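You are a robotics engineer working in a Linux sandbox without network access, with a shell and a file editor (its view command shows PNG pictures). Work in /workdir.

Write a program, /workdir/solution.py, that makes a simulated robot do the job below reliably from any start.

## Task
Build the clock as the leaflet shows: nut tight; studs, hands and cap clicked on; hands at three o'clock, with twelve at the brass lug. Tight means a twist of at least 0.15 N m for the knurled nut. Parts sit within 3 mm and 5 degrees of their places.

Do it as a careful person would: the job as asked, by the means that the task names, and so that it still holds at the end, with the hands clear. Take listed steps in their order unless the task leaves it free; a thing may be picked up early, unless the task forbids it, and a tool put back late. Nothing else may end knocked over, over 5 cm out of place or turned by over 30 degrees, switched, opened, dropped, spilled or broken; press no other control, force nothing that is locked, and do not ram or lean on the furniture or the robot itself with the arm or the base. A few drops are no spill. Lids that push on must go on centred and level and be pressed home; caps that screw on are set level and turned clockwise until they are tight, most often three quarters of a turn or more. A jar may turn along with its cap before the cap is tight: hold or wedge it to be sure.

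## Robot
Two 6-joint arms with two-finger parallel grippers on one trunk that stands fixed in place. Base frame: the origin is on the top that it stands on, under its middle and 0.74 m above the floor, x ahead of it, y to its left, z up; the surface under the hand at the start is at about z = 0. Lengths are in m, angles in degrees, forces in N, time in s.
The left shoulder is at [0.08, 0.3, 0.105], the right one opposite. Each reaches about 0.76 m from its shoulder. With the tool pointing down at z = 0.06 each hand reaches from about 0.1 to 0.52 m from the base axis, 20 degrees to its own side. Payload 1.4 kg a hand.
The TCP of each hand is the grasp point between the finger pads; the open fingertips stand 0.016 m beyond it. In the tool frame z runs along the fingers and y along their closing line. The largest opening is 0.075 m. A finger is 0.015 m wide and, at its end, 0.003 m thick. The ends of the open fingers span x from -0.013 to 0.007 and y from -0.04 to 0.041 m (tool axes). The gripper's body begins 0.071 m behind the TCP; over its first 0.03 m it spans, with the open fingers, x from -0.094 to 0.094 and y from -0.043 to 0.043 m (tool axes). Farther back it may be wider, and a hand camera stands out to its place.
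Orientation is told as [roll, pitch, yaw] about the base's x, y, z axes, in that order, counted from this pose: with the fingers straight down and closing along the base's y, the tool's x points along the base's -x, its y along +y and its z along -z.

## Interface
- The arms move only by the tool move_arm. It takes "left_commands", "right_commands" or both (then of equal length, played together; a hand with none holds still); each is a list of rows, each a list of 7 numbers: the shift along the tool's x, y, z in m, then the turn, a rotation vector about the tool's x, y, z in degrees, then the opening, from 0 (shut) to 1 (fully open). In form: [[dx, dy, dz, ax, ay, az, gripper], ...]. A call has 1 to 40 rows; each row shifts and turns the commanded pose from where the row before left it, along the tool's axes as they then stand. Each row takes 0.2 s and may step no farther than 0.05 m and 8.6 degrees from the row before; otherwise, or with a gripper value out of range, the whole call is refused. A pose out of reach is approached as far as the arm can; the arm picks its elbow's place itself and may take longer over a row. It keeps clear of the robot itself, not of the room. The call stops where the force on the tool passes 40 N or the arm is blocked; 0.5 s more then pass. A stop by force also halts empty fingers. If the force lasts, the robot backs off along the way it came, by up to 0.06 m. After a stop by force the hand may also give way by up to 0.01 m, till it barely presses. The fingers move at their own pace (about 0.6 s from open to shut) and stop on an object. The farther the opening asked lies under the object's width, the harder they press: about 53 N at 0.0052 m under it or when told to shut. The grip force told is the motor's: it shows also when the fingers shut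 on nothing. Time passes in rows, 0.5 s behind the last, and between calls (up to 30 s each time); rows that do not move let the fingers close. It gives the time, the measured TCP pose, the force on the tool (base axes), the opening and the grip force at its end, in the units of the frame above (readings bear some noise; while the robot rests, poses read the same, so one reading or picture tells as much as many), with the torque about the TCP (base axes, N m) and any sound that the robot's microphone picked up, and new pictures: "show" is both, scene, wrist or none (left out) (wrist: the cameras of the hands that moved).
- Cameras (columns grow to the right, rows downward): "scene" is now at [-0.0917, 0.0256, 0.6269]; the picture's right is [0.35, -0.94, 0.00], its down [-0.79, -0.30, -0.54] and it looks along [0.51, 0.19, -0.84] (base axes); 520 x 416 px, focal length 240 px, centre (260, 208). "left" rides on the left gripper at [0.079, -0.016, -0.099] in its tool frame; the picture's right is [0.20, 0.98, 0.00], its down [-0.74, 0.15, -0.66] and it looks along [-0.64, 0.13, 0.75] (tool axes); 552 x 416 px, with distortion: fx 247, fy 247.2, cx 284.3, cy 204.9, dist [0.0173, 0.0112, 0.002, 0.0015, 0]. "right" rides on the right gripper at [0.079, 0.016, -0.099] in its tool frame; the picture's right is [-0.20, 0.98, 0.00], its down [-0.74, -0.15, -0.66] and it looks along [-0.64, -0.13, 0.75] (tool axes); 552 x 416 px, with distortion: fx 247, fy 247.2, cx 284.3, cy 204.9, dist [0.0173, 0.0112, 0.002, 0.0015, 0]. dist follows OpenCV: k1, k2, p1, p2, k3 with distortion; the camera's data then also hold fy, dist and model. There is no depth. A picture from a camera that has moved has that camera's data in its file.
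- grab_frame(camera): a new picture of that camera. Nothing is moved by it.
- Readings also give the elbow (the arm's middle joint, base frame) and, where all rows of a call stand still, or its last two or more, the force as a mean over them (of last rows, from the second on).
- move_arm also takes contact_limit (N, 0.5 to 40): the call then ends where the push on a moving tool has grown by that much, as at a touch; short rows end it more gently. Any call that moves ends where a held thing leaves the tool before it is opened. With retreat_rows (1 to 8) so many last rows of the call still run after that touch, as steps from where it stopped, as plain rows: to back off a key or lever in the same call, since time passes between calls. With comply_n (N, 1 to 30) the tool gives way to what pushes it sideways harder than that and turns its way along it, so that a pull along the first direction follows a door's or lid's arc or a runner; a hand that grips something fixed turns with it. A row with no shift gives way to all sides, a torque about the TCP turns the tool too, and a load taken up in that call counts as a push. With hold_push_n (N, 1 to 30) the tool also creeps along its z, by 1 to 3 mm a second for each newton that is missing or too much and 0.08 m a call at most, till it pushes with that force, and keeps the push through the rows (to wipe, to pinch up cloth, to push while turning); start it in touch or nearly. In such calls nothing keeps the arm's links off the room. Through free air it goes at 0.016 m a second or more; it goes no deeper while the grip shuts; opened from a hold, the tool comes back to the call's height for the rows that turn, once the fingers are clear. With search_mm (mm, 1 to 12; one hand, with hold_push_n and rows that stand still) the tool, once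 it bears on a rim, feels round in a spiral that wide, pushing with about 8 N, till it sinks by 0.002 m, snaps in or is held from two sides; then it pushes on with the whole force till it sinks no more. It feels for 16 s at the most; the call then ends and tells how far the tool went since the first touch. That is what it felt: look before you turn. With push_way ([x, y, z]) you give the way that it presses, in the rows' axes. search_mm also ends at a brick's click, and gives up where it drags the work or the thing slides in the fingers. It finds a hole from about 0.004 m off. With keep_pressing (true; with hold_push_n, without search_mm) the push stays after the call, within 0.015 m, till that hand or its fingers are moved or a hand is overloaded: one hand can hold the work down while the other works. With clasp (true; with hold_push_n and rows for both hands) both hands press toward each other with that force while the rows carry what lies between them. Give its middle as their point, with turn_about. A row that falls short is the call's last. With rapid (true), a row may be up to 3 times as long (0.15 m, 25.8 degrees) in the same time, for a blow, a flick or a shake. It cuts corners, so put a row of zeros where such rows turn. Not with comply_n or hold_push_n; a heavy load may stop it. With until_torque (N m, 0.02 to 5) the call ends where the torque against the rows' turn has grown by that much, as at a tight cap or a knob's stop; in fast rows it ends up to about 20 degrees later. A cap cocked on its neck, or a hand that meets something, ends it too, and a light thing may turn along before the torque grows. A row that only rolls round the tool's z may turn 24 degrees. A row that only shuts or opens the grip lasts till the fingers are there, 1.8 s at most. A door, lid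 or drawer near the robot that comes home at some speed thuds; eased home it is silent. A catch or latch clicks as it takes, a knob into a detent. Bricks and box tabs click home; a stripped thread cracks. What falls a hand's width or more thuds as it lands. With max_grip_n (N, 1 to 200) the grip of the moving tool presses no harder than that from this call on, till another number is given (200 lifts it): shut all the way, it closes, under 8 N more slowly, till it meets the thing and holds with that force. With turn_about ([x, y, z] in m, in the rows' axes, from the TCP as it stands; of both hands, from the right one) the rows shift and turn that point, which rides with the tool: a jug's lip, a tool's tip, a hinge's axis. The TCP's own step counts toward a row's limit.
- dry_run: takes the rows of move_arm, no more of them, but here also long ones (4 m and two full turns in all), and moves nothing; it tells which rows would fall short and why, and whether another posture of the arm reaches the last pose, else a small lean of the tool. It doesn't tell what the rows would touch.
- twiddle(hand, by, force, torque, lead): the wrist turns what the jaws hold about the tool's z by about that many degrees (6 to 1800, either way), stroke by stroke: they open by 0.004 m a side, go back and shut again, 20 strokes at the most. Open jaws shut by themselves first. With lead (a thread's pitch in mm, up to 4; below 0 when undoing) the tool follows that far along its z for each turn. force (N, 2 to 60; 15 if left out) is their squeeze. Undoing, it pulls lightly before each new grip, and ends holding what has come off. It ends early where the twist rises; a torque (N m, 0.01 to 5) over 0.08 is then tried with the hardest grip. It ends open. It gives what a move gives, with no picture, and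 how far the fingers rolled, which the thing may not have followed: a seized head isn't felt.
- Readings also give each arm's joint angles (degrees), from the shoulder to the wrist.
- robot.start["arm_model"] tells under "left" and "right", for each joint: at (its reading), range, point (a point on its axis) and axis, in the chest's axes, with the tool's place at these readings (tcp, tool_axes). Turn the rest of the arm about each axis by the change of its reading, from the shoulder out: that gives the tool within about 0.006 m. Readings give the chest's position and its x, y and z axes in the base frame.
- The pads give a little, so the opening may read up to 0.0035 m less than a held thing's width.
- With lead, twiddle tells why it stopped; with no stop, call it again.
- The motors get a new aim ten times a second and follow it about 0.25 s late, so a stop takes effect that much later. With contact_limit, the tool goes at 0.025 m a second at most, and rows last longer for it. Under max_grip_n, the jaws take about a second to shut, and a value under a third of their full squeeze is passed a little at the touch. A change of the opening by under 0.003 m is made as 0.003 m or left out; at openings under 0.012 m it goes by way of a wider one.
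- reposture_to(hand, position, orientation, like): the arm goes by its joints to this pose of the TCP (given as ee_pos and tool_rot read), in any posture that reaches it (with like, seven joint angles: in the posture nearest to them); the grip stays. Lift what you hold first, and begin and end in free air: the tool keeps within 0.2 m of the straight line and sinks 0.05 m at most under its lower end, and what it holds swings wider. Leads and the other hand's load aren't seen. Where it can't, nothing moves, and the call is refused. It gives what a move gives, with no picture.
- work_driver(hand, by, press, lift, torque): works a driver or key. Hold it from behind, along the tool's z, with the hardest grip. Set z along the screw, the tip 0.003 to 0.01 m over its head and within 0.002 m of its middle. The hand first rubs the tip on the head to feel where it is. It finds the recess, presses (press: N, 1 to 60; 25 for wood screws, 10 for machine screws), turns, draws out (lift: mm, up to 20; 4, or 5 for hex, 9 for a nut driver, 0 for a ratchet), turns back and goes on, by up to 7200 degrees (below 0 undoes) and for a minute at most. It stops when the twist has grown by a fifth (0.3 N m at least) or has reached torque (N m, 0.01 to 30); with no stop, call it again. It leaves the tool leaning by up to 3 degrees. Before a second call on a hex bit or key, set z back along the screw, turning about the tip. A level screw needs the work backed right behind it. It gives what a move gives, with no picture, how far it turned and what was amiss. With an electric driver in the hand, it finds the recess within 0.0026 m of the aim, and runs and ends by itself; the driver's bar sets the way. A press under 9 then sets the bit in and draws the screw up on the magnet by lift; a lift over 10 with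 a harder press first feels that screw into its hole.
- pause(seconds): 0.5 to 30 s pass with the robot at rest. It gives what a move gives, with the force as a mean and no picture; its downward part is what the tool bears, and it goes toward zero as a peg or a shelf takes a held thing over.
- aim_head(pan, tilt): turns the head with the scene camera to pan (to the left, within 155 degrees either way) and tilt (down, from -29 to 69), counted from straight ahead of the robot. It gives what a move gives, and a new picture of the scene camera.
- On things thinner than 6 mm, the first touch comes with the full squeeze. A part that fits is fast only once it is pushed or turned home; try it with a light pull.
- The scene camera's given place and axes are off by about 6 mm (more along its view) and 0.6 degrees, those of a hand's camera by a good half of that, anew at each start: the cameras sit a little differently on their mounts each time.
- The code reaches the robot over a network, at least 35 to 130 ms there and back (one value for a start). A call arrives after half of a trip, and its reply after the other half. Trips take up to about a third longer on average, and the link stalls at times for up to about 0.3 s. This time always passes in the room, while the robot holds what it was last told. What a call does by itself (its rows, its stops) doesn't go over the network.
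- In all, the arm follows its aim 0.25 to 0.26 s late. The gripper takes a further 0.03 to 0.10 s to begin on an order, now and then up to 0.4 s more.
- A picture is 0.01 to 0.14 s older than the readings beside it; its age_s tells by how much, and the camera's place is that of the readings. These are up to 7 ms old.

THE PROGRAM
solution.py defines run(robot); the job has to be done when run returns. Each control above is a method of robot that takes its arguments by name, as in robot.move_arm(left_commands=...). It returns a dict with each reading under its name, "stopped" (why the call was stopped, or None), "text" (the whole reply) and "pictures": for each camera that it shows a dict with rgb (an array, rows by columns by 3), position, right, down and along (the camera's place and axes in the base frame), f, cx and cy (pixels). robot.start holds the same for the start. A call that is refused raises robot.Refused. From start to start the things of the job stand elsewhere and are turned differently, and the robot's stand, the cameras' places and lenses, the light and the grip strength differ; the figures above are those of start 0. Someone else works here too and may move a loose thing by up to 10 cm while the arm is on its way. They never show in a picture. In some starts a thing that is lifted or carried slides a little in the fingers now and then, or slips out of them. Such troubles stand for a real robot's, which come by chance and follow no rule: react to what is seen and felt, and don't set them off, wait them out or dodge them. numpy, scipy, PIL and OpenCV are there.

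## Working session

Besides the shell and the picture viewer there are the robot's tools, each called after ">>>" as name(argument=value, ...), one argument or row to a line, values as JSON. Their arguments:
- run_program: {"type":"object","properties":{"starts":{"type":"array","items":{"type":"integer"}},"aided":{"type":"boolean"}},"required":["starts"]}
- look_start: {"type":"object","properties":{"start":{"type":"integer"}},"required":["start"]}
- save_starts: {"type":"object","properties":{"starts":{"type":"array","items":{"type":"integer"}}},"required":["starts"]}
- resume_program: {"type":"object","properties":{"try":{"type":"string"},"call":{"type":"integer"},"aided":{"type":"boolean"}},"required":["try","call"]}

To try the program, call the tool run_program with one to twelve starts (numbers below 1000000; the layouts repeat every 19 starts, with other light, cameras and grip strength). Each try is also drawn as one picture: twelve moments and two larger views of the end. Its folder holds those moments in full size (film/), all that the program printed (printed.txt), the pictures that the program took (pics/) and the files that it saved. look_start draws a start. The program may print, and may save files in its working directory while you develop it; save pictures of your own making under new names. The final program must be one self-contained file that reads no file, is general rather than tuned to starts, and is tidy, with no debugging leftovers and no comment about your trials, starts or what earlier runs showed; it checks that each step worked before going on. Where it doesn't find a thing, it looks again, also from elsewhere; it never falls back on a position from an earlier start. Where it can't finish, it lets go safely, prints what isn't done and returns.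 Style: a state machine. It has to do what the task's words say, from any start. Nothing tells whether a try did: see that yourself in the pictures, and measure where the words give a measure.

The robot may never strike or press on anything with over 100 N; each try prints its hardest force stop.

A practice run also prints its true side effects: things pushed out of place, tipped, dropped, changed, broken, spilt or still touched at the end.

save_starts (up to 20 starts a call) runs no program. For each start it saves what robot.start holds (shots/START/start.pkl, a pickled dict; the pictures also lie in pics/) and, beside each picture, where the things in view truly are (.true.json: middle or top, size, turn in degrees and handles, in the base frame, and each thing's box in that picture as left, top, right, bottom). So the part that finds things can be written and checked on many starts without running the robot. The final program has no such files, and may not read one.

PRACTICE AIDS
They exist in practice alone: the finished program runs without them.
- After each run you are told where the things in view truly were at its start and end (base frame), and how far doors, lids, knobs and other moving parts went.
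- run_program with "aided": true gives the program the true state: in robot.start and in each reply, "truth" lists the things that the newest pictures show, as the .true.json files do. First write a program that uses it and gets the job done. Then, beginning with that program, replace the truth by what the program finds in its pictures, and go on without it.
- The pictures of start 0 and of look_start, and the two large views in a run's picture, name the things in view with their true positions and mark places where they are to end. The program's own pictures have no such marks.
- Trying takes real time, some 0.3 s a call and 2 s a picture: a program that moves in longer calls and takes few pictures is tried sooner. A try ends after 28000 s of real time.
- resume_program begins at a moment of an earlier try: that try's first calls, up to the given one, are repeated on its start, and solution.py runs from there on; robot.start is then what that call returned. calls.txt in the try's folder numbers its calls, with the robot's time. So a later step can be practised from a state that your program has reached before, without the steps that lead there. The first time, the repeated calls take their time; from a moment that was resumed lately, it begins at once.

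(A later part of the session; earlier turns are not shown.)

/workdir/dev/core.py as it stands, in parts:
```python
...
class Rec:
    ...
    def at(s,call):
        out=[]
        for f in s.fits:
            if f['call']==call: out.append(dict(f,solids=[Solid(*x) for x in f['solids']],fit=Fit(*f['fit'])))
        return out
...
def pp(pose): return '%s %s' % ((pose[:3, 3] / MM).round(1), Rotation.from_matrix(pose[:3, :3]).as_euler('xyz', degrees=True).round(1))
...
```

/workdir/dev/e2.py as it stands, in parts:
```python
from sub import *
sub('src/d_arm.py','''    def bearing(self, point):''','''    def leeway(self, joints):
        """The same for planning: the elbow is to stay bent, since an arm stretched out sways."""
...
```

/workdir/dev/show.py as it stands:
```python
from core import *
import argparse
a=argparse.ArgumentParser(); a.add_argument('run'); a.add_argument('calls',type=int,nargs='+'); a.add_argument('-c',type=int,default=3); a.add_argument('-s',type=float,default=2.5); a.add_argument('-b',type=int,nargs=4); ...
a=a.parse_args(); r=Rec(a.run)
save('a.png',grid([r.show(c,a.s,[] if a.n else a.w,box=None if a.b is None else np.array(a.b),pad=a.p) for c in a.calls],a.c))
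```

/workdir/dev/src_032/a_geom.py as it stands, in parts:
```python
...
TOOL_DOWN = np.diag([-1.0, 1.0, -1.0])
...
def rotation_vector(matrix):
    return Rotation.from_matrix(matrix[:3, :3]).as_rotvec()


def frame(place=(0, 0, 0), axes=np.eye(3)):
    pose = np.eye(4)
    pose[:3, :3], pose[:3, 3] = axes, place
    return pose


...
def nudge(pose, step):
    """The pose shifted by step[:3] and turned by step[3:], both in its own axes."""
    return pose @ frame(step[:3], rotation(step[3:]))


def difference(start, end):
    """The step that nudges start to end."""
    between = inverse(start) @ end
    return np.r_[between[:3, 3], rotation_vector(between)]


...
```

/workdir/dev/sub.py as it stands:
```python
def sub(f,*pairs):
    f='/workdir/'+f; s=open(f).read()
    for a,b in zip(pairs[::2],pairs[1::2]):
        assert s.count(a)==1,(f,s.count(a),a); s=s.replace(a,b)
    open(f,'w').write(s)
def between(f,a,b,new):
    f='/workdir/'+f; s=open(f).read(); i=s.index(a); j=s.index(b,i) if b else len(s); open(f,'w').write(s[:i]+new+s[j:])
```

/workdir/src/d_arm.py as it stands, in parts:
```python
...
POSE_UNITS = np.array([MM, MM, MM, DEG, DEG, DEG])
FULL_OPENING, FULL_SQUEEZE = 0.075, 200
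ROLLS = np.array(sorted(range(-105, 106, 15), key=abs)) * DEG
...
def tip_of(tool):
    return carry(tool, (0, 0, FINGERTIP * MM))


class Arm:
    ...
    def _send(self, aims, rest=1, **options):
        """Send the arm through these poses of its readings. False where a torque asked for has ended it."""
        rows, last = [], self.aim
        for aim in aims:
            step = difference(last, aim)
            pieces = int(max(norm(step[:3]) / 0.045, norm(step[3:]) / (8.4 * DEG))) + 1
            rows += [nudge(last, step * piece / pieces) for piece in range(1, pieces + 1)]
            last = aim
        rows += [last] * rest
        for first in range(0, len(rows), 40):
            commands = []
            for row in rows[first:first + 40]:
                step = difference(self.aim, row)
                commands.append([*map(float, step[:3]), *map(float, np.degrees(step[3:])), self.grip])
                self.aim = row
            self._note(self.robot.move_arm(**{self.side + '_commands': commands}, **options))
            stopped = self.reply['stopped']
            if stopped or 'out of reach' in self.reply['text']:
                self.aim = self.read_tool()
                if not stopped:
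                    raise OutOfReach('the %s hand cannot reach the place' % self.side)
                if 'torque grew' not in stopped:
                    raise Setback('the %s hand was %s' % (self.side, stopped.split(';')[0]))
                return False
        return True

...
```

View /workdir/pics/a.png

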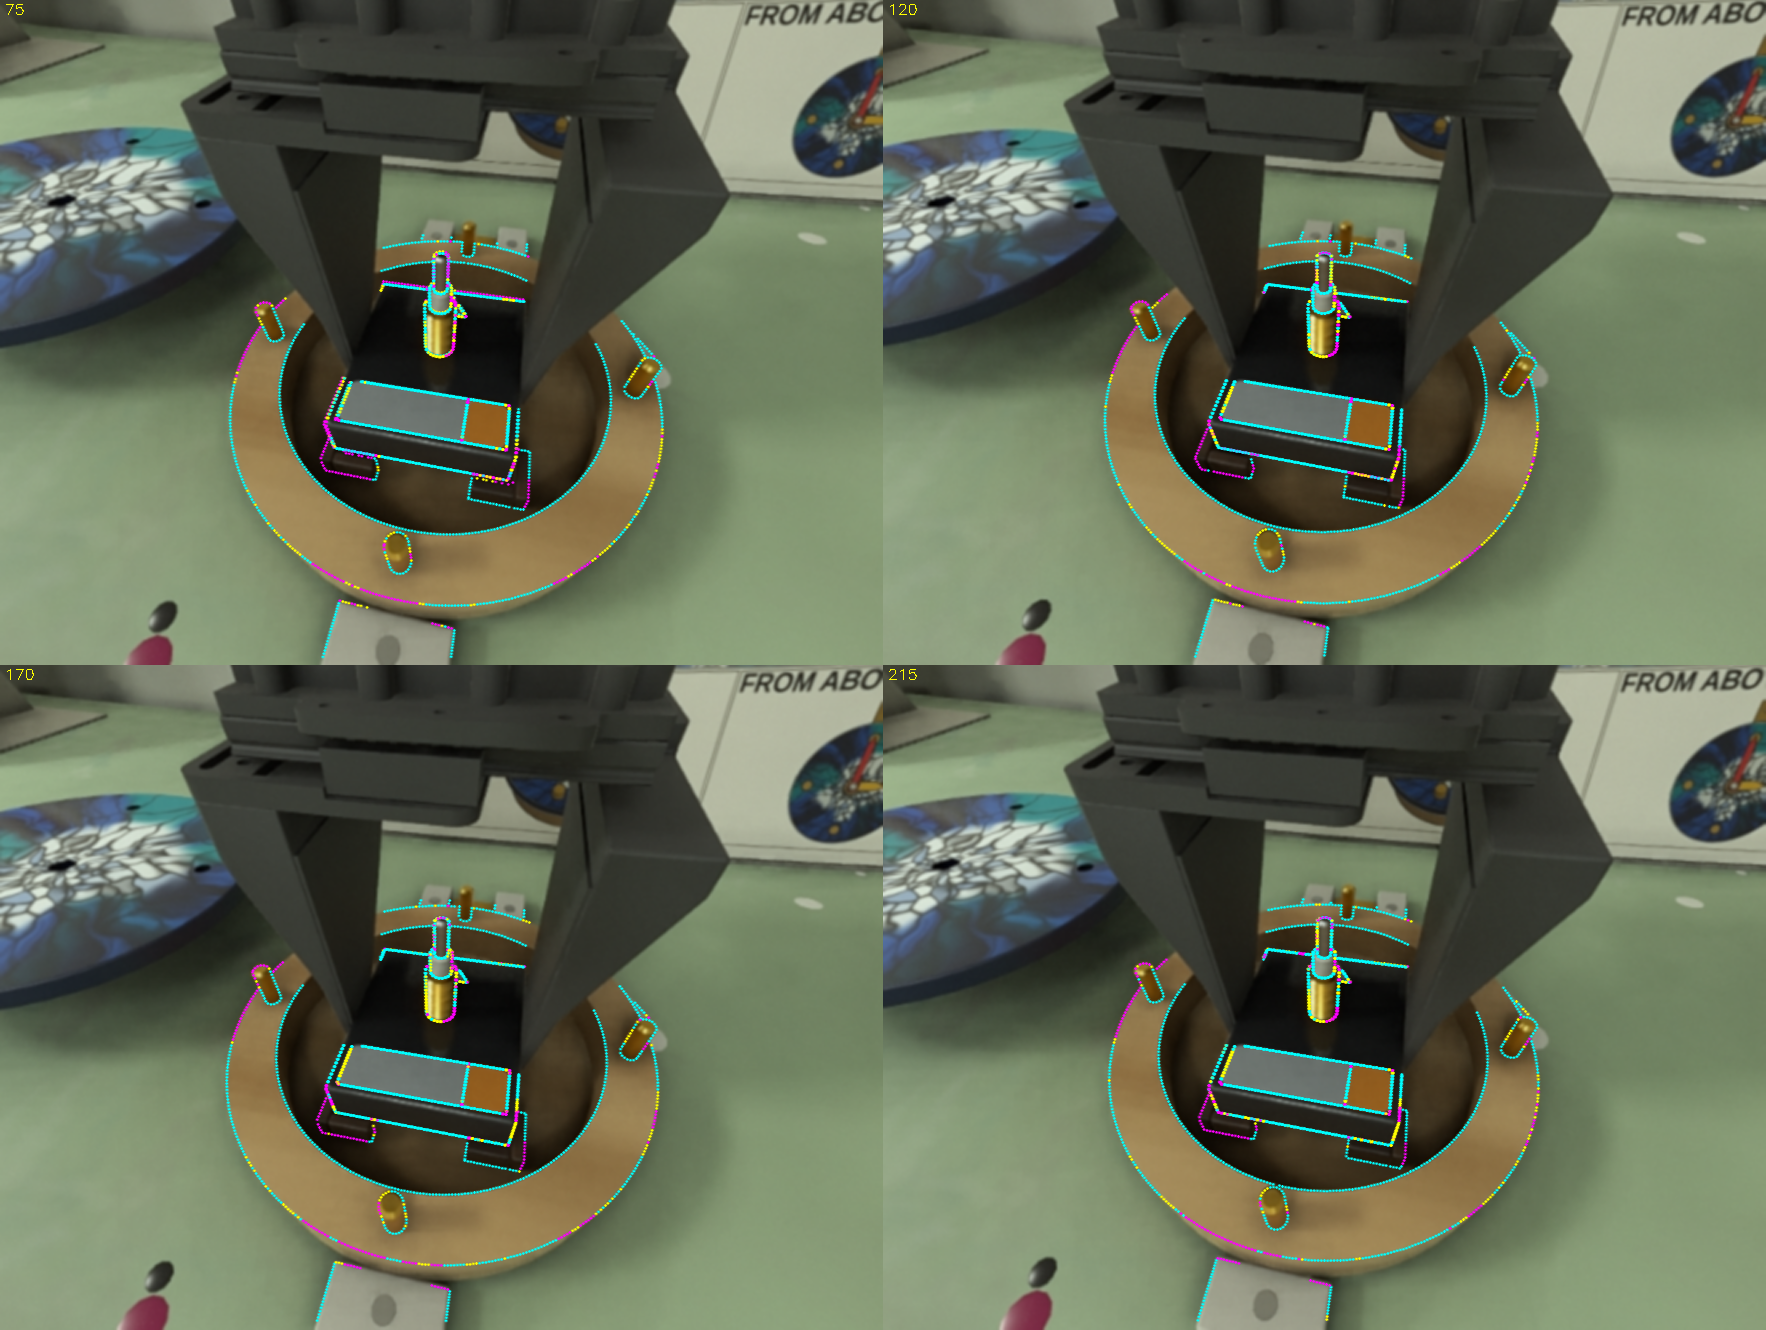

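```bash
cd /workdir && sed -n 120,126p runs/037_start44/calls.txt | cut -c1-400; cat > dev/t35.py <<'E'
from core import *
r=Rec(sys.argv[1])
st=r.start
def rd(rep,s): return frame(rep[s+'_ee_pos'],Rotation.from_euler('xyz',rep[s+'_tool_rot'],degrees=True).as_matrix()@TOOL_DOWN)
s='left'
A=rd(st,s)
for i,(n,kw,rep) in enumerate(r.calls,1):
    if n=='move_arm' and s+'_commands' in kw:
        rows=np.array(kw[s+'_commands'])
        for row in rows: A=nudge(A,np.r_[row[:3],np.radians(row[3:6])])
        M=rd(rep,s)
        if int(sys.argv[2])<=i<=int(sys.argv[3]):
            print(i,len(rows),(rows[0,:3]*1000).round(3),rows[0,3:6].round(4),'| M-A',((M-A)[:3,3]*1000).round(1),np.degrees(rotation_vector(M@A.T)).round(2), rep['text'].split('\n')[0][:60], rep['stopped'])
E
python dev/t35.py 037_start44 115 150
```

```text
120 186.4 s grab_frame
121 187.6 s move_arm
122 189.2 s move_arm
123 190.1 s move_arm
124 191.1 s move_arm
125 191.2 s grab_frame
126 192.3 s move_arm
116 2 [-0.168 -0.062 -9.011] [ 0.0015 -0.0013 -0.0136] | M-A [-2.6 -0.9 -3.5] [0.12 0.71 0.01] time_s: 182.9 None
117 5 [-0.066  0.047  2.399] [0.     0.0001 0.0001] | M-A [-0.4 -2.7  3.4] [-0.25 -0.02 -0.1 ] time_s: 184.5 None
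118 2 [-0.042  0.029  1.5  ] [-0.0001 -0.0003 -0.0002] | M-A [-0.4 -2.6  6.3] [-0.24 -0.05 -0.1 ] time_s: 185.4 None
119 2 [-0.042  0.029  1.5  ] [0. 0. 0.] | M-A [-0.3 -2.5  9.3] [-0.23 -0.07 -0.01] time_s: 186.4 None
121 2 [ 0.72   0.23  -8.993] [ 0.0009 -0.0008 -0.0095] | M-A [-2.2 -1.2 -4. ] [0.12 0.81 0.08] time_s: 187.6 None
122 5 [-0.066  0.047  2.399] [0.     0.0002 0.0001] | M-A [-0.2 -2.7  3.4] [-0.25 -0.02 -0.03] time_s: 189.2 None
123 2 [-0.042  0.029  1.5  ] [-0.0001 -0.0004 -0.0002] | M-A [-0.2 -2.8  6.4] [-0.24 -0.05 -0.03] time_s: 190.1 None
124 2 [-0.042  0.029  1.5  ] [0. 0. 0.] | M-A [-0.2 -2.9  9.4] [-0.23 -0.07 -0.03] time_s: 191.1 None
126 2 [-0.468 -0.346 -9.014] [ 0.0008 -0.0007 -0.0075] | M-A [-2.1 -3.  -1.5] [-0.07  0.5  -0.13] time_s: 192.3 None
127 5 [-0.066  0.047  2.399] [0.     0.0001 0.0001] | M-A [ 0.  -3.1  3.7] [-0.25 -0.12 -0.05] time_s: 193.9 None
128 2 [-0.042  0.029  1.5  ] [-0.0001 -0.0003 -0.0002] | M-A [ 0.1 -3.1  6.5] [-0.34 -0.24 -0.05] time_s: 194.9 None
129 2 [-0.042  0.029  1.5  ] [-0. -0. -0.] | M-A [ 0.  -3.1  9.5] [-0.43 -0.46 -0.05] time_s: 195.9 None
131 2 [ 0.729  0.424 -8.996] [ 0.0019 -0.0019  0.0054] | M-A [-2.6 -1.5 -3.4] [0.03 0.72 0.08] time_s: 197.1 None
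132 5 [-0.066  0.047  2.399] [0.     0.0002 0.0001] | M-A [ 0.1 -3.3  3.5] [-0.34 -0.12  0.06] time_s: 198.6 None
133 2 [-0.042  0.029  1.5  ] [-0.0001 -0.0004 -0.0002] | M-A [-0.3 -3.5  6.4] [-0.33 -0.24 -0.04] time_s: 199.6 None
134 2 [-0.041  0.03   1.5  ] [-0. -0. -0.] | M-A [-0.3 -3.2  9.6] [-0.42 -0.46 -0.04] time_s: 200.6 None
136 2 [ 0.633  0.131 -8.994] [ 0.0006 -0.0007 -0.0054] | M-A [-2.6 -2.8 -2.5] [-0.06  0.61 -0.04] time_s: 201.8 None
137 5 [-0.066  0.047  2.399] [0.     0.0002 0.0001] | M-A [-0.  -3.7  3.6] [-0.34 -0.12 -0.05] time_s: 203.3 None
138 2 [-0.042  0.03   1.5  ] [-0.0001 -0.0003 -0.0002] | M-A [-0.1 -4.1  6.5] [-0.33 -0.24 -0.06] time_s: 204.3 None
139 2 [-0.041  0.03   1.5  ] [-0. -0. -0.] | M-A [-0.2 -4.1  9.4] [-0.42 -0.26 -0.05] time_s: 205.3 None
141 2 [-0.695 -0.289 -9.02 ] [ 0.0016 -0.0015 -0.0011] | M-A [-1.9 -3.4 -0.9] [-0.16  0.31 -0.05] time_s: 206.5 None
142 5 [-0.066  0.048  2.399] [0.     0.0001 0.0001] | M-A [-0.2 -4.1  3.3] [-0.34 -0.21 -0.06] time_s: 208.0 None
143 2 [-0.042  0.03   1.5  ] [-0.0001 -0.0002 -0.0001] | M-A [-0.2 -4.2  6.2] [-0.33 -0.23 -0.06] time_s: 209.0 None
144 2 [-0.041  0.03   1.5  ] [0. 0. 0.] | M-A [-0.4 -4.4  9.1] [-0.42 -0.35 -0.06] time_s: 210.0 None
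146 2 [ 0.612  0.38  -8.998] [ 0.002  -0.0019  0.0015] | M-A [-3.4 -3.4 -3.8] [-0.06  0.72 -0.04] time_s: 211.2 None
147 5 [-0.066  0.048  2.399] [0.     0.0002 0.0001] | M-A [-0.2 -5.1  3.5] [-0.43 -0.11 -0.15] time_s: 212.7 None
148 2 [-0.042  0.03   1.5  ] [-0.0001 -0.0004 -0.0002] | M-A [ 0.  -4.9  6.5] [-0.42 -0.23 -0.06] time_s: 213.7 None
149 2 [-0.041  0.03   1.5  ] [-0. -0. -0.] | M-A [-0.1 -5.1  9.2] [-0.41 -0.26 -0.06] time_s: 214.7 None
```

```bash
cd /workdir && cat > dev/t35.py <<'E'
from core import *
def rd(rep,s): return frame(rep[s+'_ee_pos'],Rotation.from_euler('xyz',rep[s+'_tool_rot'],degrees=True).as_matrix()@TOOL_DOWN)
for run in sys.argv[1:]:
  r=Rec(run); st=r.start; s='left'
  for dp,dr in ((9,9),(4,9),(4,4),(4,3),(4,2),(4,1),(5,9)):
    A=rd(st,s); out=[]
    for i,(n,kw,rep) in enumerate(r.calls,1):
        if n=='move_arm' and s+'_commands' in kw:
            rows=np.array(kw[s+'_commands'])
            for row in rows: A=nudge(A,np.r_[row[:3].round(dp),np.radians(row[3:6].round(dr))])
            M=rd(rep,s)
            if rep['stopped']: A=M
            out.append(np.r_[(M-A)[:3,3]*1000,np.degrees(rotation_vector(M@A.T))])
    out=np.array(out); k=len(out)//6
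    print(run,dp,dr,[np.median(out[j*k:(j+1)*k],0).round(1).tolist() for j in (0,2,3,5)])
E
python dev/t35.py 037_start44 037_start39 037_start43 037_start47
```

```text
037_start44 9 9 [[-0.1, -3.0, 3.6, -0.2, -0.1, -0.0], [2.1, -17.6, 4.0, -0.2, -0.1, -0.3], [4.7, -16.1, 3.9, -0.3, -0.1, -0.2], [7.9, -23.6, 3.6, -0.2, -0.0, -0.2]]
037_start44 4 9 [[0.3, -0.6, 3.6, -0.2, -0.1, -0.0], [0.0, -0.9, 4.2, -0.2, -0.1, -0.1], [0.1, -0.7, 4.1, -0.3, -0.1, -0.1], [0.4, -0.2, 3.4, -0.2, -0.0, 0.0]]
037_start44 4 4 [[0.3, -0.6, 3.6, -0.2, -0.1, -0.0], [0.0, -0.9, 4.2, -0.2, -0.1, -0.1], [0.1, -0.7, 4.1, -0.3, -0.1, -0.0], [0.4, -0.3, 3.4, -0.3, -0.0, 0.0]]
037_start44 4 3 [[0.3, -0.6, 3.6, -0.2, -0.1, -0.0], [0.0, -0.9, 4.2, -0.2, -0.1, -0.1], [0.1, -0.7, 4.2, -0.4, -0.1, -0.1], [0.4, -0.2, 3.5, -0.3, -0.0, 0.0]]
037_start44 4 2 [[0.2, -0.7, 3.4, -0.2, -0.1, -0.1], [-0.1, -0.9, 3.9, -0.3, -0.1, -0.0], [-0.0, -0.7, 3.9, -0.4, -0.1, 0.0], [0.2, -0.4, 3.2, -0.3, -0.1, 0.0]]
037_start44 4 1 [[2.4, -0.9, 5.1, -0.5, -0.2, 0.3], [2.7, -2.9, 4.6, -0.2, 0.0, -0.6], [2.9, -2.8, 4.3, 0.0, -0.0, -0.7], [2.7, -1.2, 2.1, -0.4, 0.4, -0.4]]
037_start44 5 9 [[-0.2, -3.2, 3.7, -0.2, -0.1, -0.0], [1.4, -18.2, 4.1, -0.2, -0.1, -0.3], [3.1, -16.6, 4.0, -0.3, -0.1, -0.2], [5.4, -23.6, 3.5, -0.2, -0.0, -0.2]]
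037_start39 9 9 [[0.9, -0.4, -0.7, -0.1, 0.1, -0.1], [2.1, -0.1, -0.0, 0.0, -0.1, -0.3], [0.2, 0.3, -1.0, 0.2, -0.3, -0.1], [-0.3, -0.8, 2.7, 0.2, -0.4, -0.1]]
037_start39 4 9 [[-0.4, -0.1, 0.1, -0.1, 0.1, -0.1], [0.2, -0.2, -0.6, 0.0, -0.1, -0.3], [0.1, 1.1, -0.7, 0.2, -0.3, -0.1], [0.7, 0.8, 1.4, 0.2, -0.4, -0.1]]
037_start39 4 4 [[-0.4, -0.1, 0.1, -0.1, 0.1, -0.1], [0.2, -0.2, -0.6, 0.0, -0.1, -0.3], [0.1, 1.1, -0.7, 0.2, -0.3, -0.1], [0.7, 0.8, 1.4, 0.2, -0.4, -0.1]]
037_start39 4 3 [[-0.3, -0.1, 0.1, -0.1, 0.1, -0.1], [0.2, -0.1, -0.6, 0.0, -0.1, -0.3], [0.1, 1.1, -0.7, 0.2, -0.3, -0.1], [0.7, 0.7, 1.4, 0.2, -0.4, -0.1]]
037_start39 4 2 [[-0.2, -0.1, 0.3, -0.0, 0.1, -0.0], [0.3, -0.0, -0.2, 0.1, 0.1, -0.0], [0.2, 1.1, -0.9, 0.2, -0.3, -0.1], [0.5, 0.7, 1.4, 0.1, -0.4, -0.2]]
037_start39 4 1 [[4.4, 1.5, -0.2, 1.0, -1.1, 0.5], [3.8, 1.1, -1.2, 3.7, -2.6, -2.0], [0.5, 1.0, 0.9, -1.0, -0.1, -0.2], [1.0, 1.9, -0.8, -1.5, -0.1, -0.9]]
037_start39 5 9 [[1.0, -0.5, -0.6, -0.1, 0.1, -0.1], [2.1, -0.0, 0.1, 0.0, -0.1, -0.3], [0.1, 0.3, -1.0, 0.2, -0.3, -0.1], [-0.3, -0.9, 2.8, 0.2, -0.4, -0.1]]
037_start43 9 9 [[-0.0, 0.5, 0.4, 0.0, 0.0, 0.1], [-0.7, 2.3, 0.8, -0.0, 0.3, -0.2], [0.3, 0.4, 0.1, 0.1, -0.2, 0.2], [-1.8, 3.1, 0.5, 0.2, -0.1, 0.5]]
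037_start43 4 9 [[0.5, -0.2, 0.3, 0.0, 0.0, 0.1], [0.3, -0.0, -0.8, -0.1, 0.3, -0.3], [0.7, -0.1, 0.6, 0.1, -0.2, 0.2], [-0.2, 0.1, 1.2, 0.2, -0.1, 0.5]]
037_start43 4 4 [[0.5, -0.2, 0.3, 0.0, 0.0, 0.1], [0.3, -0.0, -0.8, -0.1, 0.3, -0.3], [0.7, -0.1, 0.6, 0.1, -0.2, 0.2], [-0.2, 0.0, 1.2, 0.2, -0.1, 0.5]]
037_start43 4 3 [[0.5, -0.2, 0.2, 0.0, 0.0, 0.1], [0.3, -0.0, -0.8, -0.1, 0.3, -0.3], [0.7, -0.1, 0.6, 0.1, -0.2, 0.2], [-0.2, 0.0, 1.3, 0.2, -0.0, 0.5]]
037_start43 4 2 [[0.2, -0.3, 0.7, -0.0, -0.0, 0.0], [-0.1, -0.1, -0.1, 0.1, 0.1, -0.1], [0.7, -0.2, 0.7, 0.1, -0.3, 0.2], [0.1, -0.0, 0.5, 0.1, -0.2, 0.3]]
037_start43 4 1 [[2.0, -0.4, 2.2, -0.5, -0.5, 0.8], [1.7, 0.7, 0.2, 0.7, -1.8, -0.9], [0.9, -0.1, 0.8, -0.3, -0.0, 0.2], [0.7, 0.9, -1.3, -1.6, 0.9, 0.9]]
037_start43 5 9 [[0.1, 0.5, 0.5, 0.0, 0.0, 0.1], [-0.5, 2.2, 0.9, -0.0, 0.3, -0.2], [0.4, 0.4, 0.1, 0.1, -0.2, 0.2], [-1.8, 3.0, 0.5, 0.2, -0.1, 0.5]]
037_start47 9 9 [[-0.7, -0.0, -0.1, 0.0, 0.1, -0.1], [-0.6, -0.0, 2.5, 0.0, 0.1, -0.1], [-1.0, 0.1, 1.1, 0.4, -0.2, -0.2], [0.7, -0.3, 2.0, -0.1, -0.0, 0.0]]
037_start47 4 9 [[-0.4, -0.3, 0.2, 0.0, 0.1, -0.1], [-0.2, -0.1, -0.0, 0.0, 0.1, -0.1], [0.4, 0.5, 1.3, 0.4, -0.2, -0.2], [0.2, 0.1, 1.8, -0.1, -0.0, 0.0]]
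037_start47 4 4 [[-0.4, -0.3, 0.2, 0.0, 0.1, -0.1], [-0.2, -0.1, -0.0, 0.0, 0.1, -0.1], [0.4, 0.5, 1.3, 0.4, -0.2, -0.2], [0.2, 0.1, 1.8, -0.1, -0.0, 0.0]]
037_start47 4 3 [[-0.4, -0.3, 0.2, 0.0, 0.1, -0.1], [-0.2, -0.1, -0.0, 0.0, 0.1, -0.1], [0.4, 0.5, 1.4, 0.4, -0.2, -0.2], [0.2, 0.1, 1.8, -0.1, -0.0, 0.0]]
037_start47 4 2 [[-0.2, -0.3, 0.2, 0.0, 0.1, -0.0], [-0.1, -0.1, 0.2, 0.1, 0.1, -0.1], [0.1, 0.5, 1.5, 0.2, -0.2, -0.1], [0.1, 0.1, 1.8, -0.1, -0.0, -0.0]]
037_start47 4 1 [[1.5, -0.1, -0.3, -0.2, 0.1, 0.6], [-0.0, 0.4, -0.8, 0.6, -0.2, -0.1], [0.9, -0.3, -0.7, 0.7, -1.2, 0.3], [0.7, -0.3, 3.5, -0.8, -0.1, -0.0]]
037_start47 5 9 [[-0.7, -0.1, -0.1, 0.0, 0.1, -0.1], [-0.5, 0.0, 2.6, 0.0, 0.1, -0.1], [-1.0, 0.1, 1.3, 0.4, -0.2, -0.2], [0.7, -0.2, 2.0, -0.1, -0.0, 0.0]]
```

```bash
cd /workdir && cp -r src dev/src_037 && python - <<'E'
import sys; sys.path.insert(0,'dev')
from sub import *
sub('src/d_arm.py', '''                step = difference(self.aim, row)
                commands.append([*map(float, step[:3]), *map(float, np.degrees(step[3:])), self.grip])
                self.aim = row
''','''                step = np.round(difference(self.aim, row) / ROW_GRAIN) * ROW_GRAIN
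                commands.append([*map(float, step[:3]), *map(float, np.degrees(step[3:])), self.grip])
                self.aim = nudge(self.aim, step)
''', '''FULL_OPENING, FULL_SQUEEZE''', '''ROW_GRAIN = [0.1, 0.1, 0.1, 0.01, 0.01, 0.01] * POSE_UNITS  # the robot rounds its rows to this
FULL_OPENING, FULL_SQUEEZE''')
E
grep -n ROW_GRAIN src/*.py; grep -v -e settle -e travel -e taken -e "\] mark" -e "\] clock"  runs/037_start46/log.txt | cut -c1-220 | awk '/PICK washer/{f=1} f' | head -120
```

```text
src/d_arm.py:5:ROW_GRAIN = [0.1, 0.1, 0.1, 0.01, 0.01, 0.01] * POSE_UNITS  # the robot rounds its rows to this
src/d_arm.py:223:                step = np.round(difference(self.aim, row) / ROW_GRAIN) * ROW_GRAIN
[129] ===== PICK washer t=226
[131] board 0.79 230 [-1.57  0.62 -0.34 -0.93 -0.94  0.45]
[131] see washer 1.00 62 [ 0.99 -1.51  0.07  0.    0.01 -0.19] T<[316. -89.  18.] -96.0 0 [16. 19.]>
[133]    touch 0.00 -1.05 [1.3, -1.8, 0.2]
[134]    touch 2.00 0.54 [1.4, -1.5, 1.5]
[135]    touch 4.00 2.54 [1.3, -2.0, 1.5]
[136]    touch 6.00 4.24 [0.8, -0.3, 2.7]
[136]   ground off 2.07
[137] see washer 1.00 74 [ 1.23 -1.07 -0.   -0.   -0.01  1.28] T<[316. -89.  18.] -96.0 0 [16. 19.]>
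[145] see washer 1.00 70 [-0.28  0.27 -0.06 -0.   -0.01  0.16] T<[316. -89.  18.] -96.0 0 [16. 19.]>
[146] grip left tip [314.7 -91.1  18.3] F [-0.9, 1.0, 0.0] T [-0.03, -0.04, 0.02] open 7.9 54.40
[146] SETBACK washer the fingers did not close on the washer
[146] ===== RECOVER washer t=243
[146] recover left tip [314.7 -91.1  18.3] F [-0.9, 1.0, 0.0] T [-0.03, -0.04, 0.02] open 7.9 54.40
[147] TRUTH washer [([0.318, -0.09, 0.018], -78.0, 0, [0.016, 0.019])]
[148]   ~ move_arm stopped in row 1 (left hand): the held thing left the tool; the commanded pose is now the measured one
[148] SETBACK washer the left hand was stopped in row 1 (left hand): the held thing left the tool
[148] ===== RECOVER washer t=244
[148] recover left tip [314.  -92.   21.9] F [-1.4, 1.0, -1.3] T [-0.01, 0.0, -0.02] open 0.0 39.60
[149] TRUTH washer [([0.318, -0.09, 0.018], -78.0, 0, [0.016, 0.019])]
[152] ===== SEARCH washer t=248
[155] see washer 0.99 57 [ 1.25  0.34  0.07  0.    0.   -0.18] T<[318. -90.  18.] -78.0 0 [16. 19.]>
[155] ===== PICK washer t=258
[158] board 0.67 160 [-0.22  0.17  0.02  0.   -0.12  0.55]
[158] see washer 1.00 62 [0.4  0.02 0.09 0.   0.   0.04] T<[318. -90.  18.] -78.0 0 [16. 19.]>
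[160]    touch 0.00 1.80 [0.3, -1.6, -0.2]
[161]    touch 2.00 1.30 [-0.1, 0.8, 0.8]
[162]    touch 4.00 1.10 [-0.3, 1.5, 0.3]
[163]    touch 6.00 2.31 [3.1, -2.6, 3.3]
[164]    touch 8.00 4.01 [0.4, 0.3, 1.6]
[165]    touch 10.00 5.60 [0.1, -0.6, 2.4]
[166]    touch 12.00 7.50 [0.8, -1.7, 3.7]
[166]   ground off -0.58
[167] see washer 0.98 74 [-0.16 -0.2  -0.03 -0.   -0.01 -0.41] T<[318. -90.  18.] -78.0 0 [16. 19.]>
[171] see washer 0.99 71 [-0.12 -0.65  0.03  0.   -0.   -1.16] T<[318. -90.  18.] -78.0 0 [16. 19.]>
[172] grip left tip [315.9 -90.8  20. ] F [-0.5, 0.6, -0.4] T [0.04, 0.04, 0.01] open 0.0 42.20
[172] SETBACK washer the fingers did not close on the washer
[172] ===== RECOVER washer t=280
[172] recover left tip [315.9 -90.8  20. ] F [-0.5, 0.6, -0.4] T [0.04, 0.04, 0.01] open 0.0 42.20
[173] TRUTH washer [([0.347, -0.134, 0.007], -91.0, 23, [-0.001, 0.015])]
[176] ===== SEARCH washer t=284
[179] see washer 0.10 59 [-0.19 -9.06 -0.    0.   -0.   -0.01] T<[ 347. -134.    7.] -91.0 23 [-1. 15.]>
[181] spot washer [(0.48, 464.0, 1.0, 0.0)] T<[ 347. -134.    7.] -91.0 23 [-1. 15.]>
[183] spot washer [(0.54, 464.0, 5.0, 0.0), (0.35, 449.0, 2.0, 0.0)] T<[ 347. -134.    7.] -91.0 23 [-1. 15.]>
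[186] spot washer [] T<[ 347. -134.    7.] -91.0 23 [-1. 15.]>
[189] spot washer [] T<[ 347. -134.    7.] -91.0 23 [-1. 15.]>
[192] spot washer [(0.33, 349.0, -142.0, 0.0)] T<[ 347. -134.    7.] -91.0 23 [-1. 15.]>
[195] spot washer [] T<[ 347. -134.    7.] -91.0 23 [-1. 15.]>
[198] spot washer [] T<[ 347. -134.    7.] -91.0 23 [-1. 15.]>
[200] spot washer [] T<[ 347. -134.    7.] -91.0 23 [-1. 15.]>
[202] spot washer [(0.54, 387.0, 130.0, 0.0), (0.51, 395.0, 83.0, 0.0)] T<[ 347. -134.    7.] -91.0 23 [-1. 15.]>
[204] spot washer [] T<[ 347. -134.    7.] -91.0 23 [-1. 15.]>
[206] spot washer [] T<[ 347. -134.    7.] -91.0 23 [-1. 15.]>
[209] spot washer [] T<[ 347. -134.    7.] -91.0 23 [-1. 15.]>
[211] spot washer [] T<[ 347. -134.    7.] -91.0 23 [-1. 15.]>
[214] spot washer [] T<[ 347. -134.    7.] -91.0 23 [-1. 15.]>
[216] spot washer [] T<[ 347. -134.    7.] -91.0 23 [-1. 15.]>
[216] SETBACK washer the washer is not to be found
[216] ===== RECOVER washer t=381
[216] recover left tip [409.5 398.4 130.2] F [-0.5, -0.1, -0.4] T [-0.01, 0.0, 0.0] open 75.0 0.00
[217] TRUTH washer [([0.347, -0.134, 0.007], -91.0, 23, [-0.001, 0.015])]
[220] ===== SEARCH washer t=384
[223] see washer 0.11 59 [ 1.08 -9.57 -0.    0.    0.    0.03] T<[ 347. -134.    7.] -91.0 23 [-1. 15.]>
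[225] spot washer [(0.57, 325.0, 23.0, 0.0), (0.44, 460.0, -1.0, 0.0)] T<[ 347. -134.    7.] -91.0 23 [-1. 15.]>
[228] spot washer [] T<[ 347. -134.    7.] -91.0 23 [-1. 15.]>
[231] spot washer [(0.51, 463.0, 5.0, 0.0)] T<[ 347. -134.    7.] -91.0 23 [-1. 15.]>
[233] spot washer [] T<[ 347. -134.    7.] -91.0 23 [-1. 15.]>
[236] spot washer [] T<[ 347. -134.    7.] -91.0 23 [-1. 15.]>
[238] spot washer [] T<[ 347. -134.    7.] -91.0 23 [-1. 15.]>
[240] spot washer [] T<[ 347. -134.    7.] -91.0 23 [-1. 15.]>
[242] spot washer [(0.54, 387.0, 130.0, 0.0), (0.49, 395.0, 83.0, 0.0)] T<[ 347. -134.    7.] -91.0 23 [-1. 15.]>
[244] spot washer [] T<[ 347. -134.    7.] -91.0 23 [-1. 15.]>
[246] spot washer [] T<[ 347. -134.    7.] -91.0 23 [-1. 15.]>
[249] spot washer [] T<[ 347. -134.    7.] -91.0 23 [-1. 15.]>
[251] spot washer [] T<[ 347. -134.    7.] -91.0 23 [-1. 15.]>
[254] spot washer [] T<[ 347. -134.    7.] -91.0 23 [-1. 15.]>
[256] spot washer [] T<[ 347. -134.    7.] -91.0 23 [-1. 15.]>
[256] SETBACK washer the washer is not to be found
[256] ===== RECOVER washer t=465
[256] recover left tip [408.7 397.6 130.3] F [0.7, 0.3, -0.6] T [0.0, 0.01, 0.03] open 75.0 0.10
[257] TRUTH washer [([0.347, -0.134, 0.007], -91.0, 23, [-0.001, 0.015])]
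[260] ===== SEARCH washer t=468
[263] see washer 0.09 59 [ 0.63 -9.01 -0.    0.    0.    0.18] T<[ 347. -134.    7.] -91.0 23 [-1. 15.]>
[265] spot washer [(0.45, 458.0, -1.0, 0.0)] T<[ 347. -134.    7.] -91.0 23 [-1. 15.]>
[267] spot washer [(0.52, 463.0, 5.0, 0.0), (0.34, 448.0, 2.0, 0.0)] T<[ 347. -134.    7.] -91.0 23 [-1. 15.]>
[270] spot washer [] T<[ 347. -134.    7.] -91.0 23 [-1. 15.]>
[273] spot washer [] T<[ 347. -134.    7.] -91.0 23 [-1. 15.]>
[276] spot washer [] T<[ 347. -134.    7.] -91.0 23 [-1. 15.]>
[278] spot washer [] T<[ 347. -134.    7.] -91.0 23 [-1. 15.]>
[280] spot washer [] T<[ 347. -134.    7.] -91.0 23 [-1. 15.]>
[282] spot washer [(0.52, 387.0, 128.0, 0.0), (0.49, 393.0, 83.0, 0.0)] T<[ 347. -134.    7.] -91.0 23 [-1. 15.]>
[284] spot washer [] T<[ 347. -134.    7.] -91.0 23 [-1. 15.]>
[286] spot washer [] T<[ 347. -134.    7.] -91.0 23 [-1. 15.]>
[289] spot washer [] T<[ 347. -134.    7.] -91.0 23 [-1. 15.]>
[291] spot washer [] T<[ 347. -134.    7.] -91.0 23 [-1. 15.]>
[294] spot washer [] T<[ 347. -134.    7.] -91.0 23 [-1. 15.]>
[296] spot washer [] T<[ 347. -134.    7.] -91.0 23 [-1. 15.]>
[296] SETBACK washer the washer is not to be found
[296] ===== RECOVER washer t=547
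[296] recover left tip [409.2 396.7 129.8] F [-1.0, -0.2, -0.5] T [0.01, -0.02, -0.02] open 75.0 0.00
[297] TRUTH washer [([0.347, -0.134, 0.007], -91.0, 23, [-0.001, 0.015])]
[300] ===== SEARCH washer t=550
[303] see washer 0.14 59 [-1.59 -9.17 -0.    0.    0.    0.02] T<[ 347. -134.    7.] -91.0 23 [-1. 15.]>
[305] spot washer [(0.44, 463.0, 1.0, 0.0)] T<[ 347. -134.    7.] -91.0 23 [-1. 15.]>
[307] spot washer [(0.52, 464.0, 5.0, 0.0)] T<[ 347. -134.    7.] -91.0 23 [-1. 15.]>
[309] spot washer [] T<[ 347. -134.    7.] -91.0 23 [-1. 15.]>
[312] spot washer [] T<[ 347. -134.    7.] -91.0 23 [-1. 15.]>
[314] spot washer [] T<[ 347. -134.    7.] -91.0 23 [-1. 15.]>
[316] spot washer [] T<[ 347. -134.    7.] -91.0 23 [-1. 15.]>
[318] spot washer [(0.54, 387.0, 128.0, 0.0), (0.5, 395.0, 83.0, 0.0)] T<[ 347. -134.    7.] -91.0 23 [-1. 15.]>
[320] spot washer [] T<[ 347. -134.    7.] -91.0 23 [-1. 15.]>
[322] spot washer [] T<[ 347. -134.    7.] -91.0 23 [-1. 15.]>
[325] spot washer [] T<[ 347. -134.    7.] -91.0 23 [-1. 15.]>
[327] spot washer [] T<[ 347. -134.    7.] -91.0 23 [-1. 15.]>
[330] spot washer [] T<[ 347. -134.    7.] -91.0 23 [-1. 15.]>
[332] spot washer [] T<[ 347. -134.    7.] -91.0 23 [-1. 15.]>
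[332] SETBACK washer the washer is not to be found
[332] ===== RECOVER washer t=614
[332] recover left tip [408.3 396.7 131.2] F [-3.7, -1.3, -2.7] T [0.0, 0.01, 0.01] open 75.0 0.00
[332] ===== GIVE_UP washer t=614
```

```bash
cd /workdir && awk -F'[][]' '$2>=129 && $2<=175' runs/037_start46/log.txt | cut -c1-200; python dev/t35.py 037_start46 | head -5;  python dev/show.py 037_start46 137 145 147 167 171 173 -c 3 -s 2.2 -b 130 60 430 330 -n
```

```text
[129] face 0.93 0.58 0.89 [289.6 100.2  24.5] [0.1 0.3 0.6] T<[287. 100.  30.] -90.0 0 [26. 34.]>
[129] face lies [ 1.7 -1.4 24.5] [0.1 0.3 0.6]
[129] ===== CHOOSE face t=226
[129] ===== PICK washer t=226
[129] travel left via 0 room 0.00 height 80.00
[131] board 0.79 230 [-1.57  0.62 -0.34 -0.93 -0.94  0.45]
[131] see washer 1.00 62 [ 0.99 -1.51  0.07  0.    0.01 -0.19] T<[316. -89.  18.] -96.0 0 [16. 19.]>
[133]    touch 0.00 -1.05 [1.3, -1.8, 0.2]
[134]    touch 2.00 0.54 [1.4, -1.5, 1.5]
[135]    touch 4.00 2.54 [1.3, -2.0, 1.5]
[136]    touch 6.00 4.24 [0.8, -0.3, 2.7]
[136]   ground off 2.07
[137] see washer 1.00 74 [ 1.23 -1.07 -0.   -0.   -0.01  1.28] T<[316. -89.  18.] -96.0 0 [16. 19.]>
[139]    settle [ 1.2 -0.6  1.6]
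[140]    settle [0.6 0.1 0.5]
[141]    settle [0.6 0.1 0.5]
[142]    settle [-0.4  1.1 -1.7]
[143]    settle [-0.3  1.5 -1.7]
[144]    settle [-0.2 -0.1  0.6]
[145] see washer 1.00 70 [-0.28  0.27 -0.06 -0.   -0.01  0.16] T<[316. -89.  18.] -96.0 0 [16. 19.]>
[146] grip left tip [314.7 -91.1  18.3] F [-0.9, 1.0, 0.0] T [-0.03, -0.04, 0.02] open 7.9 54.40
[146] SETBACK washer the fingers did not close on the washer
[146] ===== RECOVER washer t=243
[146] recover left tip [314.7 -91.1  18.3] F [-0.9, 1.0, 0.0] T [-0.03, -0.04, 0.02] open 7.9 54.40
[147] TRUTH washer [([0.318, -0.09, 0.018], -78.0, 0, [0.016, 0.019])]
[148]   ~ move_arm stopped in row 1 (left hand): the held thing left the tool; the commanded pose is now the measured one
[148] SETBACK washer the left hand was stopped in row 1 (left hand): the held thing left the tool
[148] ===== RECOVER washer t=244
[148] recover left tip [314.  -92.   21.9] F [-1.4, 1.0, -1.3] T [-0.01, 0.0, -0.02] open 0.0 39.60
[149] TRUTH washer [([0.318, -0.09, 0.018], -78.0, 0, [0.016, 0.019])]
[152] ===== SEARCH washer t=248
[152] travel left via 0 room 0.00 height 58.00
[153] travel right via 0 room 0.00 height 46.00
[155] see washer 0.99 57 [ 1.25  0.34  0.07  0.    0.   -0.18] T<[318. -90.  18.] -78.0 0 [16. 19.]>
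[155] ===== PICK washer t=258
[155] travel right via 0 room 0.00 height 46.00
[156] travel left via 0 room 0.00 height 51.00
[158] board 0.67 160 [-0.22  0.17  0.02  0.   -0.12  0.55]
[158] see washer 1.00 62 [0.4  0.02 0.09 0.   0.   0.04] T<[318. -90.  18.] -78.0 0 [16. 19.]>
[160]    touch 0.00 1.80 [0.3, -1.6, -0.2]
[161]    touch 2.00 1.30 [-0.1, 0.8, 0.8]
[162]    touch 4.00 1.10 [-0.3, 1.5, 0.3]
[163]    touch 6.00 2.31 [3.1, -2.6, 3.3]
[164]    touch 8.00 4.01 [0.4, 0.3, 1.6]
[165]    touch 10.00 5.60 [0.1, -0.6, 2.4]
[166]    touch 12.00 7.50 [0.8, -1.7, 3.7]
[166]   ground off -0.58
[167] see washer 0.98 74 [-0.16 -0.2  -0.03 -0.   -0.01 -0.41] T<[318. -90.  18.] -78.0 0 [16. 19.]>
[169]    settle [ 0.5  0.5 -0.5]
[170]    settle [-0.3  0.4 -0.2]
[171] see washer 0.99 71 [-0.12 -0.65  0.03  0.   -0.   -1.16] T<[318. -90.  18.] -78.0 0 [16. 19.]>
[172] grip left tip [315.9 -90.8  20. ] F [-0.5, 0.6, -0.4] T [0.04, 0.04, 0.01] open 0.0 42.20
[172] SETBACK washer the fingers did not close on the washer
[172] ===== RECOVER washer t=280
[172] recover left tip [315.9 -90.8  20. ] F [-0.5, 0.6, -0.4] T [0.04, 0.04, 0.01] open 0.0 42.20
[173] TRUTH washer [([0.347, -0.134, 0.007], -91.0, 23, [-0.001, 0.015])]
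037_start46 9 9 [[-0.2, -1.0, -0.4, -0.1, 0.1, 0.1], [1.1, 0.5, -0.5, 0.0, 0.0, 0.1], [0.4, 1.0, -0.1, -0.0, -0.0, 0.0], [-1.1, -0.2, 0.1, 0.1, -0.1, -0.1]]
037_start46 4 9 [[-0.5, -0.3, 0.8, -0.1, 0.1, 0.1], [0.6, 0.5, -0.0, 0.0, -0.0, 0.1], [0.0, 0.6, 0.3, -0.0, -0.0, 0.0], [-0.6, 0.0, 1.4, 0.1, -0.1, -0.1]]
037_start46 4 4 [[-0.5, -0.3, 0.8, -0.1, 0.1, 0.1], [0.6, 0.5, -0.0, 0.0, -0.0, 0.1], [0.0, 0.6, 0.3, -0.0, -0.0, 0.0], [-0.6, 0.0, 1.4, 0.1, -0.1, -0.1]]
037_start46 4 3 [[-0.5, -0.3, 0.8, -0.1, 0.1, 0.1], [0.5, 0.5, -0.0, 0.0, -0.0, 0.1], [0.1, 0.6, 0.3, -0.0, -0.0, 0.0], [-0.6, 0.1, 1.4, 0.1, -0.1, -0.1]]
037_start46 4 2 [[-0.4, -0.3, 0.7, -0.1, 0.1, 0.1], [0.7, 0.5, -0.3, 0.0, -0.0, 0.1], [0.4, 0.6, 0.0, -0.1, -0.0, 0.1], [0.0, 0.3, 0.9, -0.1, -0.1, 0.1]]
```

View /workdir/pics/a.png

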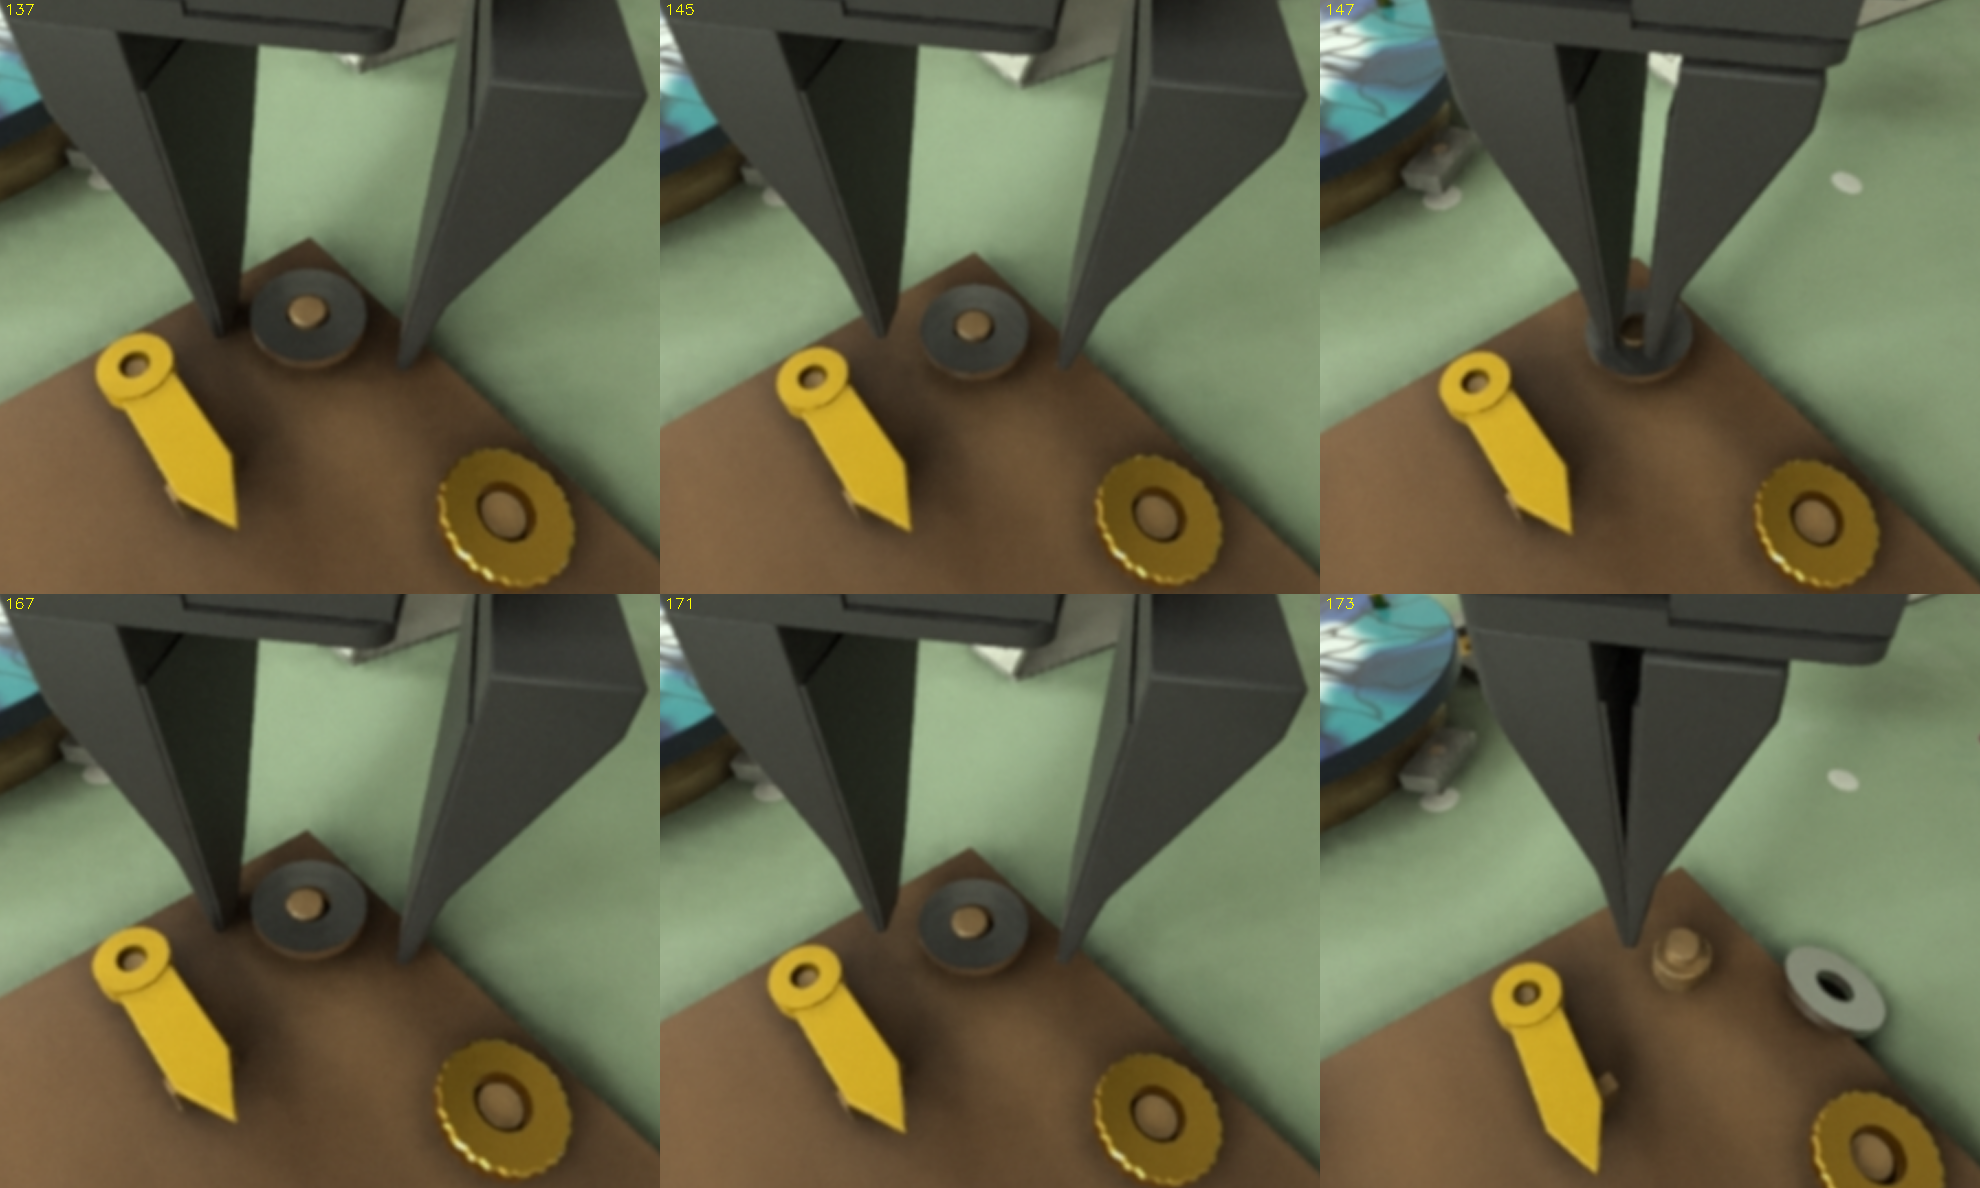

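```bash
cd /workdir && cat > dev/t36.py <<'E'
from core import *
r=Rec('037_start46')
for c in list(range(130,148))+list(range(157,174)):
    n,kw,rep=r.calls[c-1]
    print(c,n,rep['left_ee_pos'],rep['left_tool_rot'],rep['left_joint angles'],rep['left_force'],rep['left_opening'], (tip_of(r.looks[c]['tool'])*1000).round(1) if c in r.looks else '')
for c in (131,137,145,158,167,171):
    for f in r.at(c): print(c,pp(f['guess']),pp(f['fit'].pose),round(f['fit'].quality,2))
E
python dev/t36.py
```

```text
130 move_arm [0.3173, -0.0955, 0.0709] [-1.1, -0.7, 32.1] [51.8, 49.2, 0.0, 46.9, 82.8, 90.6, 83.9] [-1.2, 1.7, -0.1] 0.044 Traceback (most recent call last):
  File "/workdir/dev/t36.py", line 5, in <module>
    print(c,n,rep['left_ee_pos'],rep['left_tool_rot'],rep['left_joint angles'],rep['left_force'],rep['left_opening'], (tip_of(r.looks[c]['tool'])*1000).round(1) if c in r.looks else '')
              ~~~^^^^^^^^^^^^^^^
KeyError: 'left_ee_pos'
```

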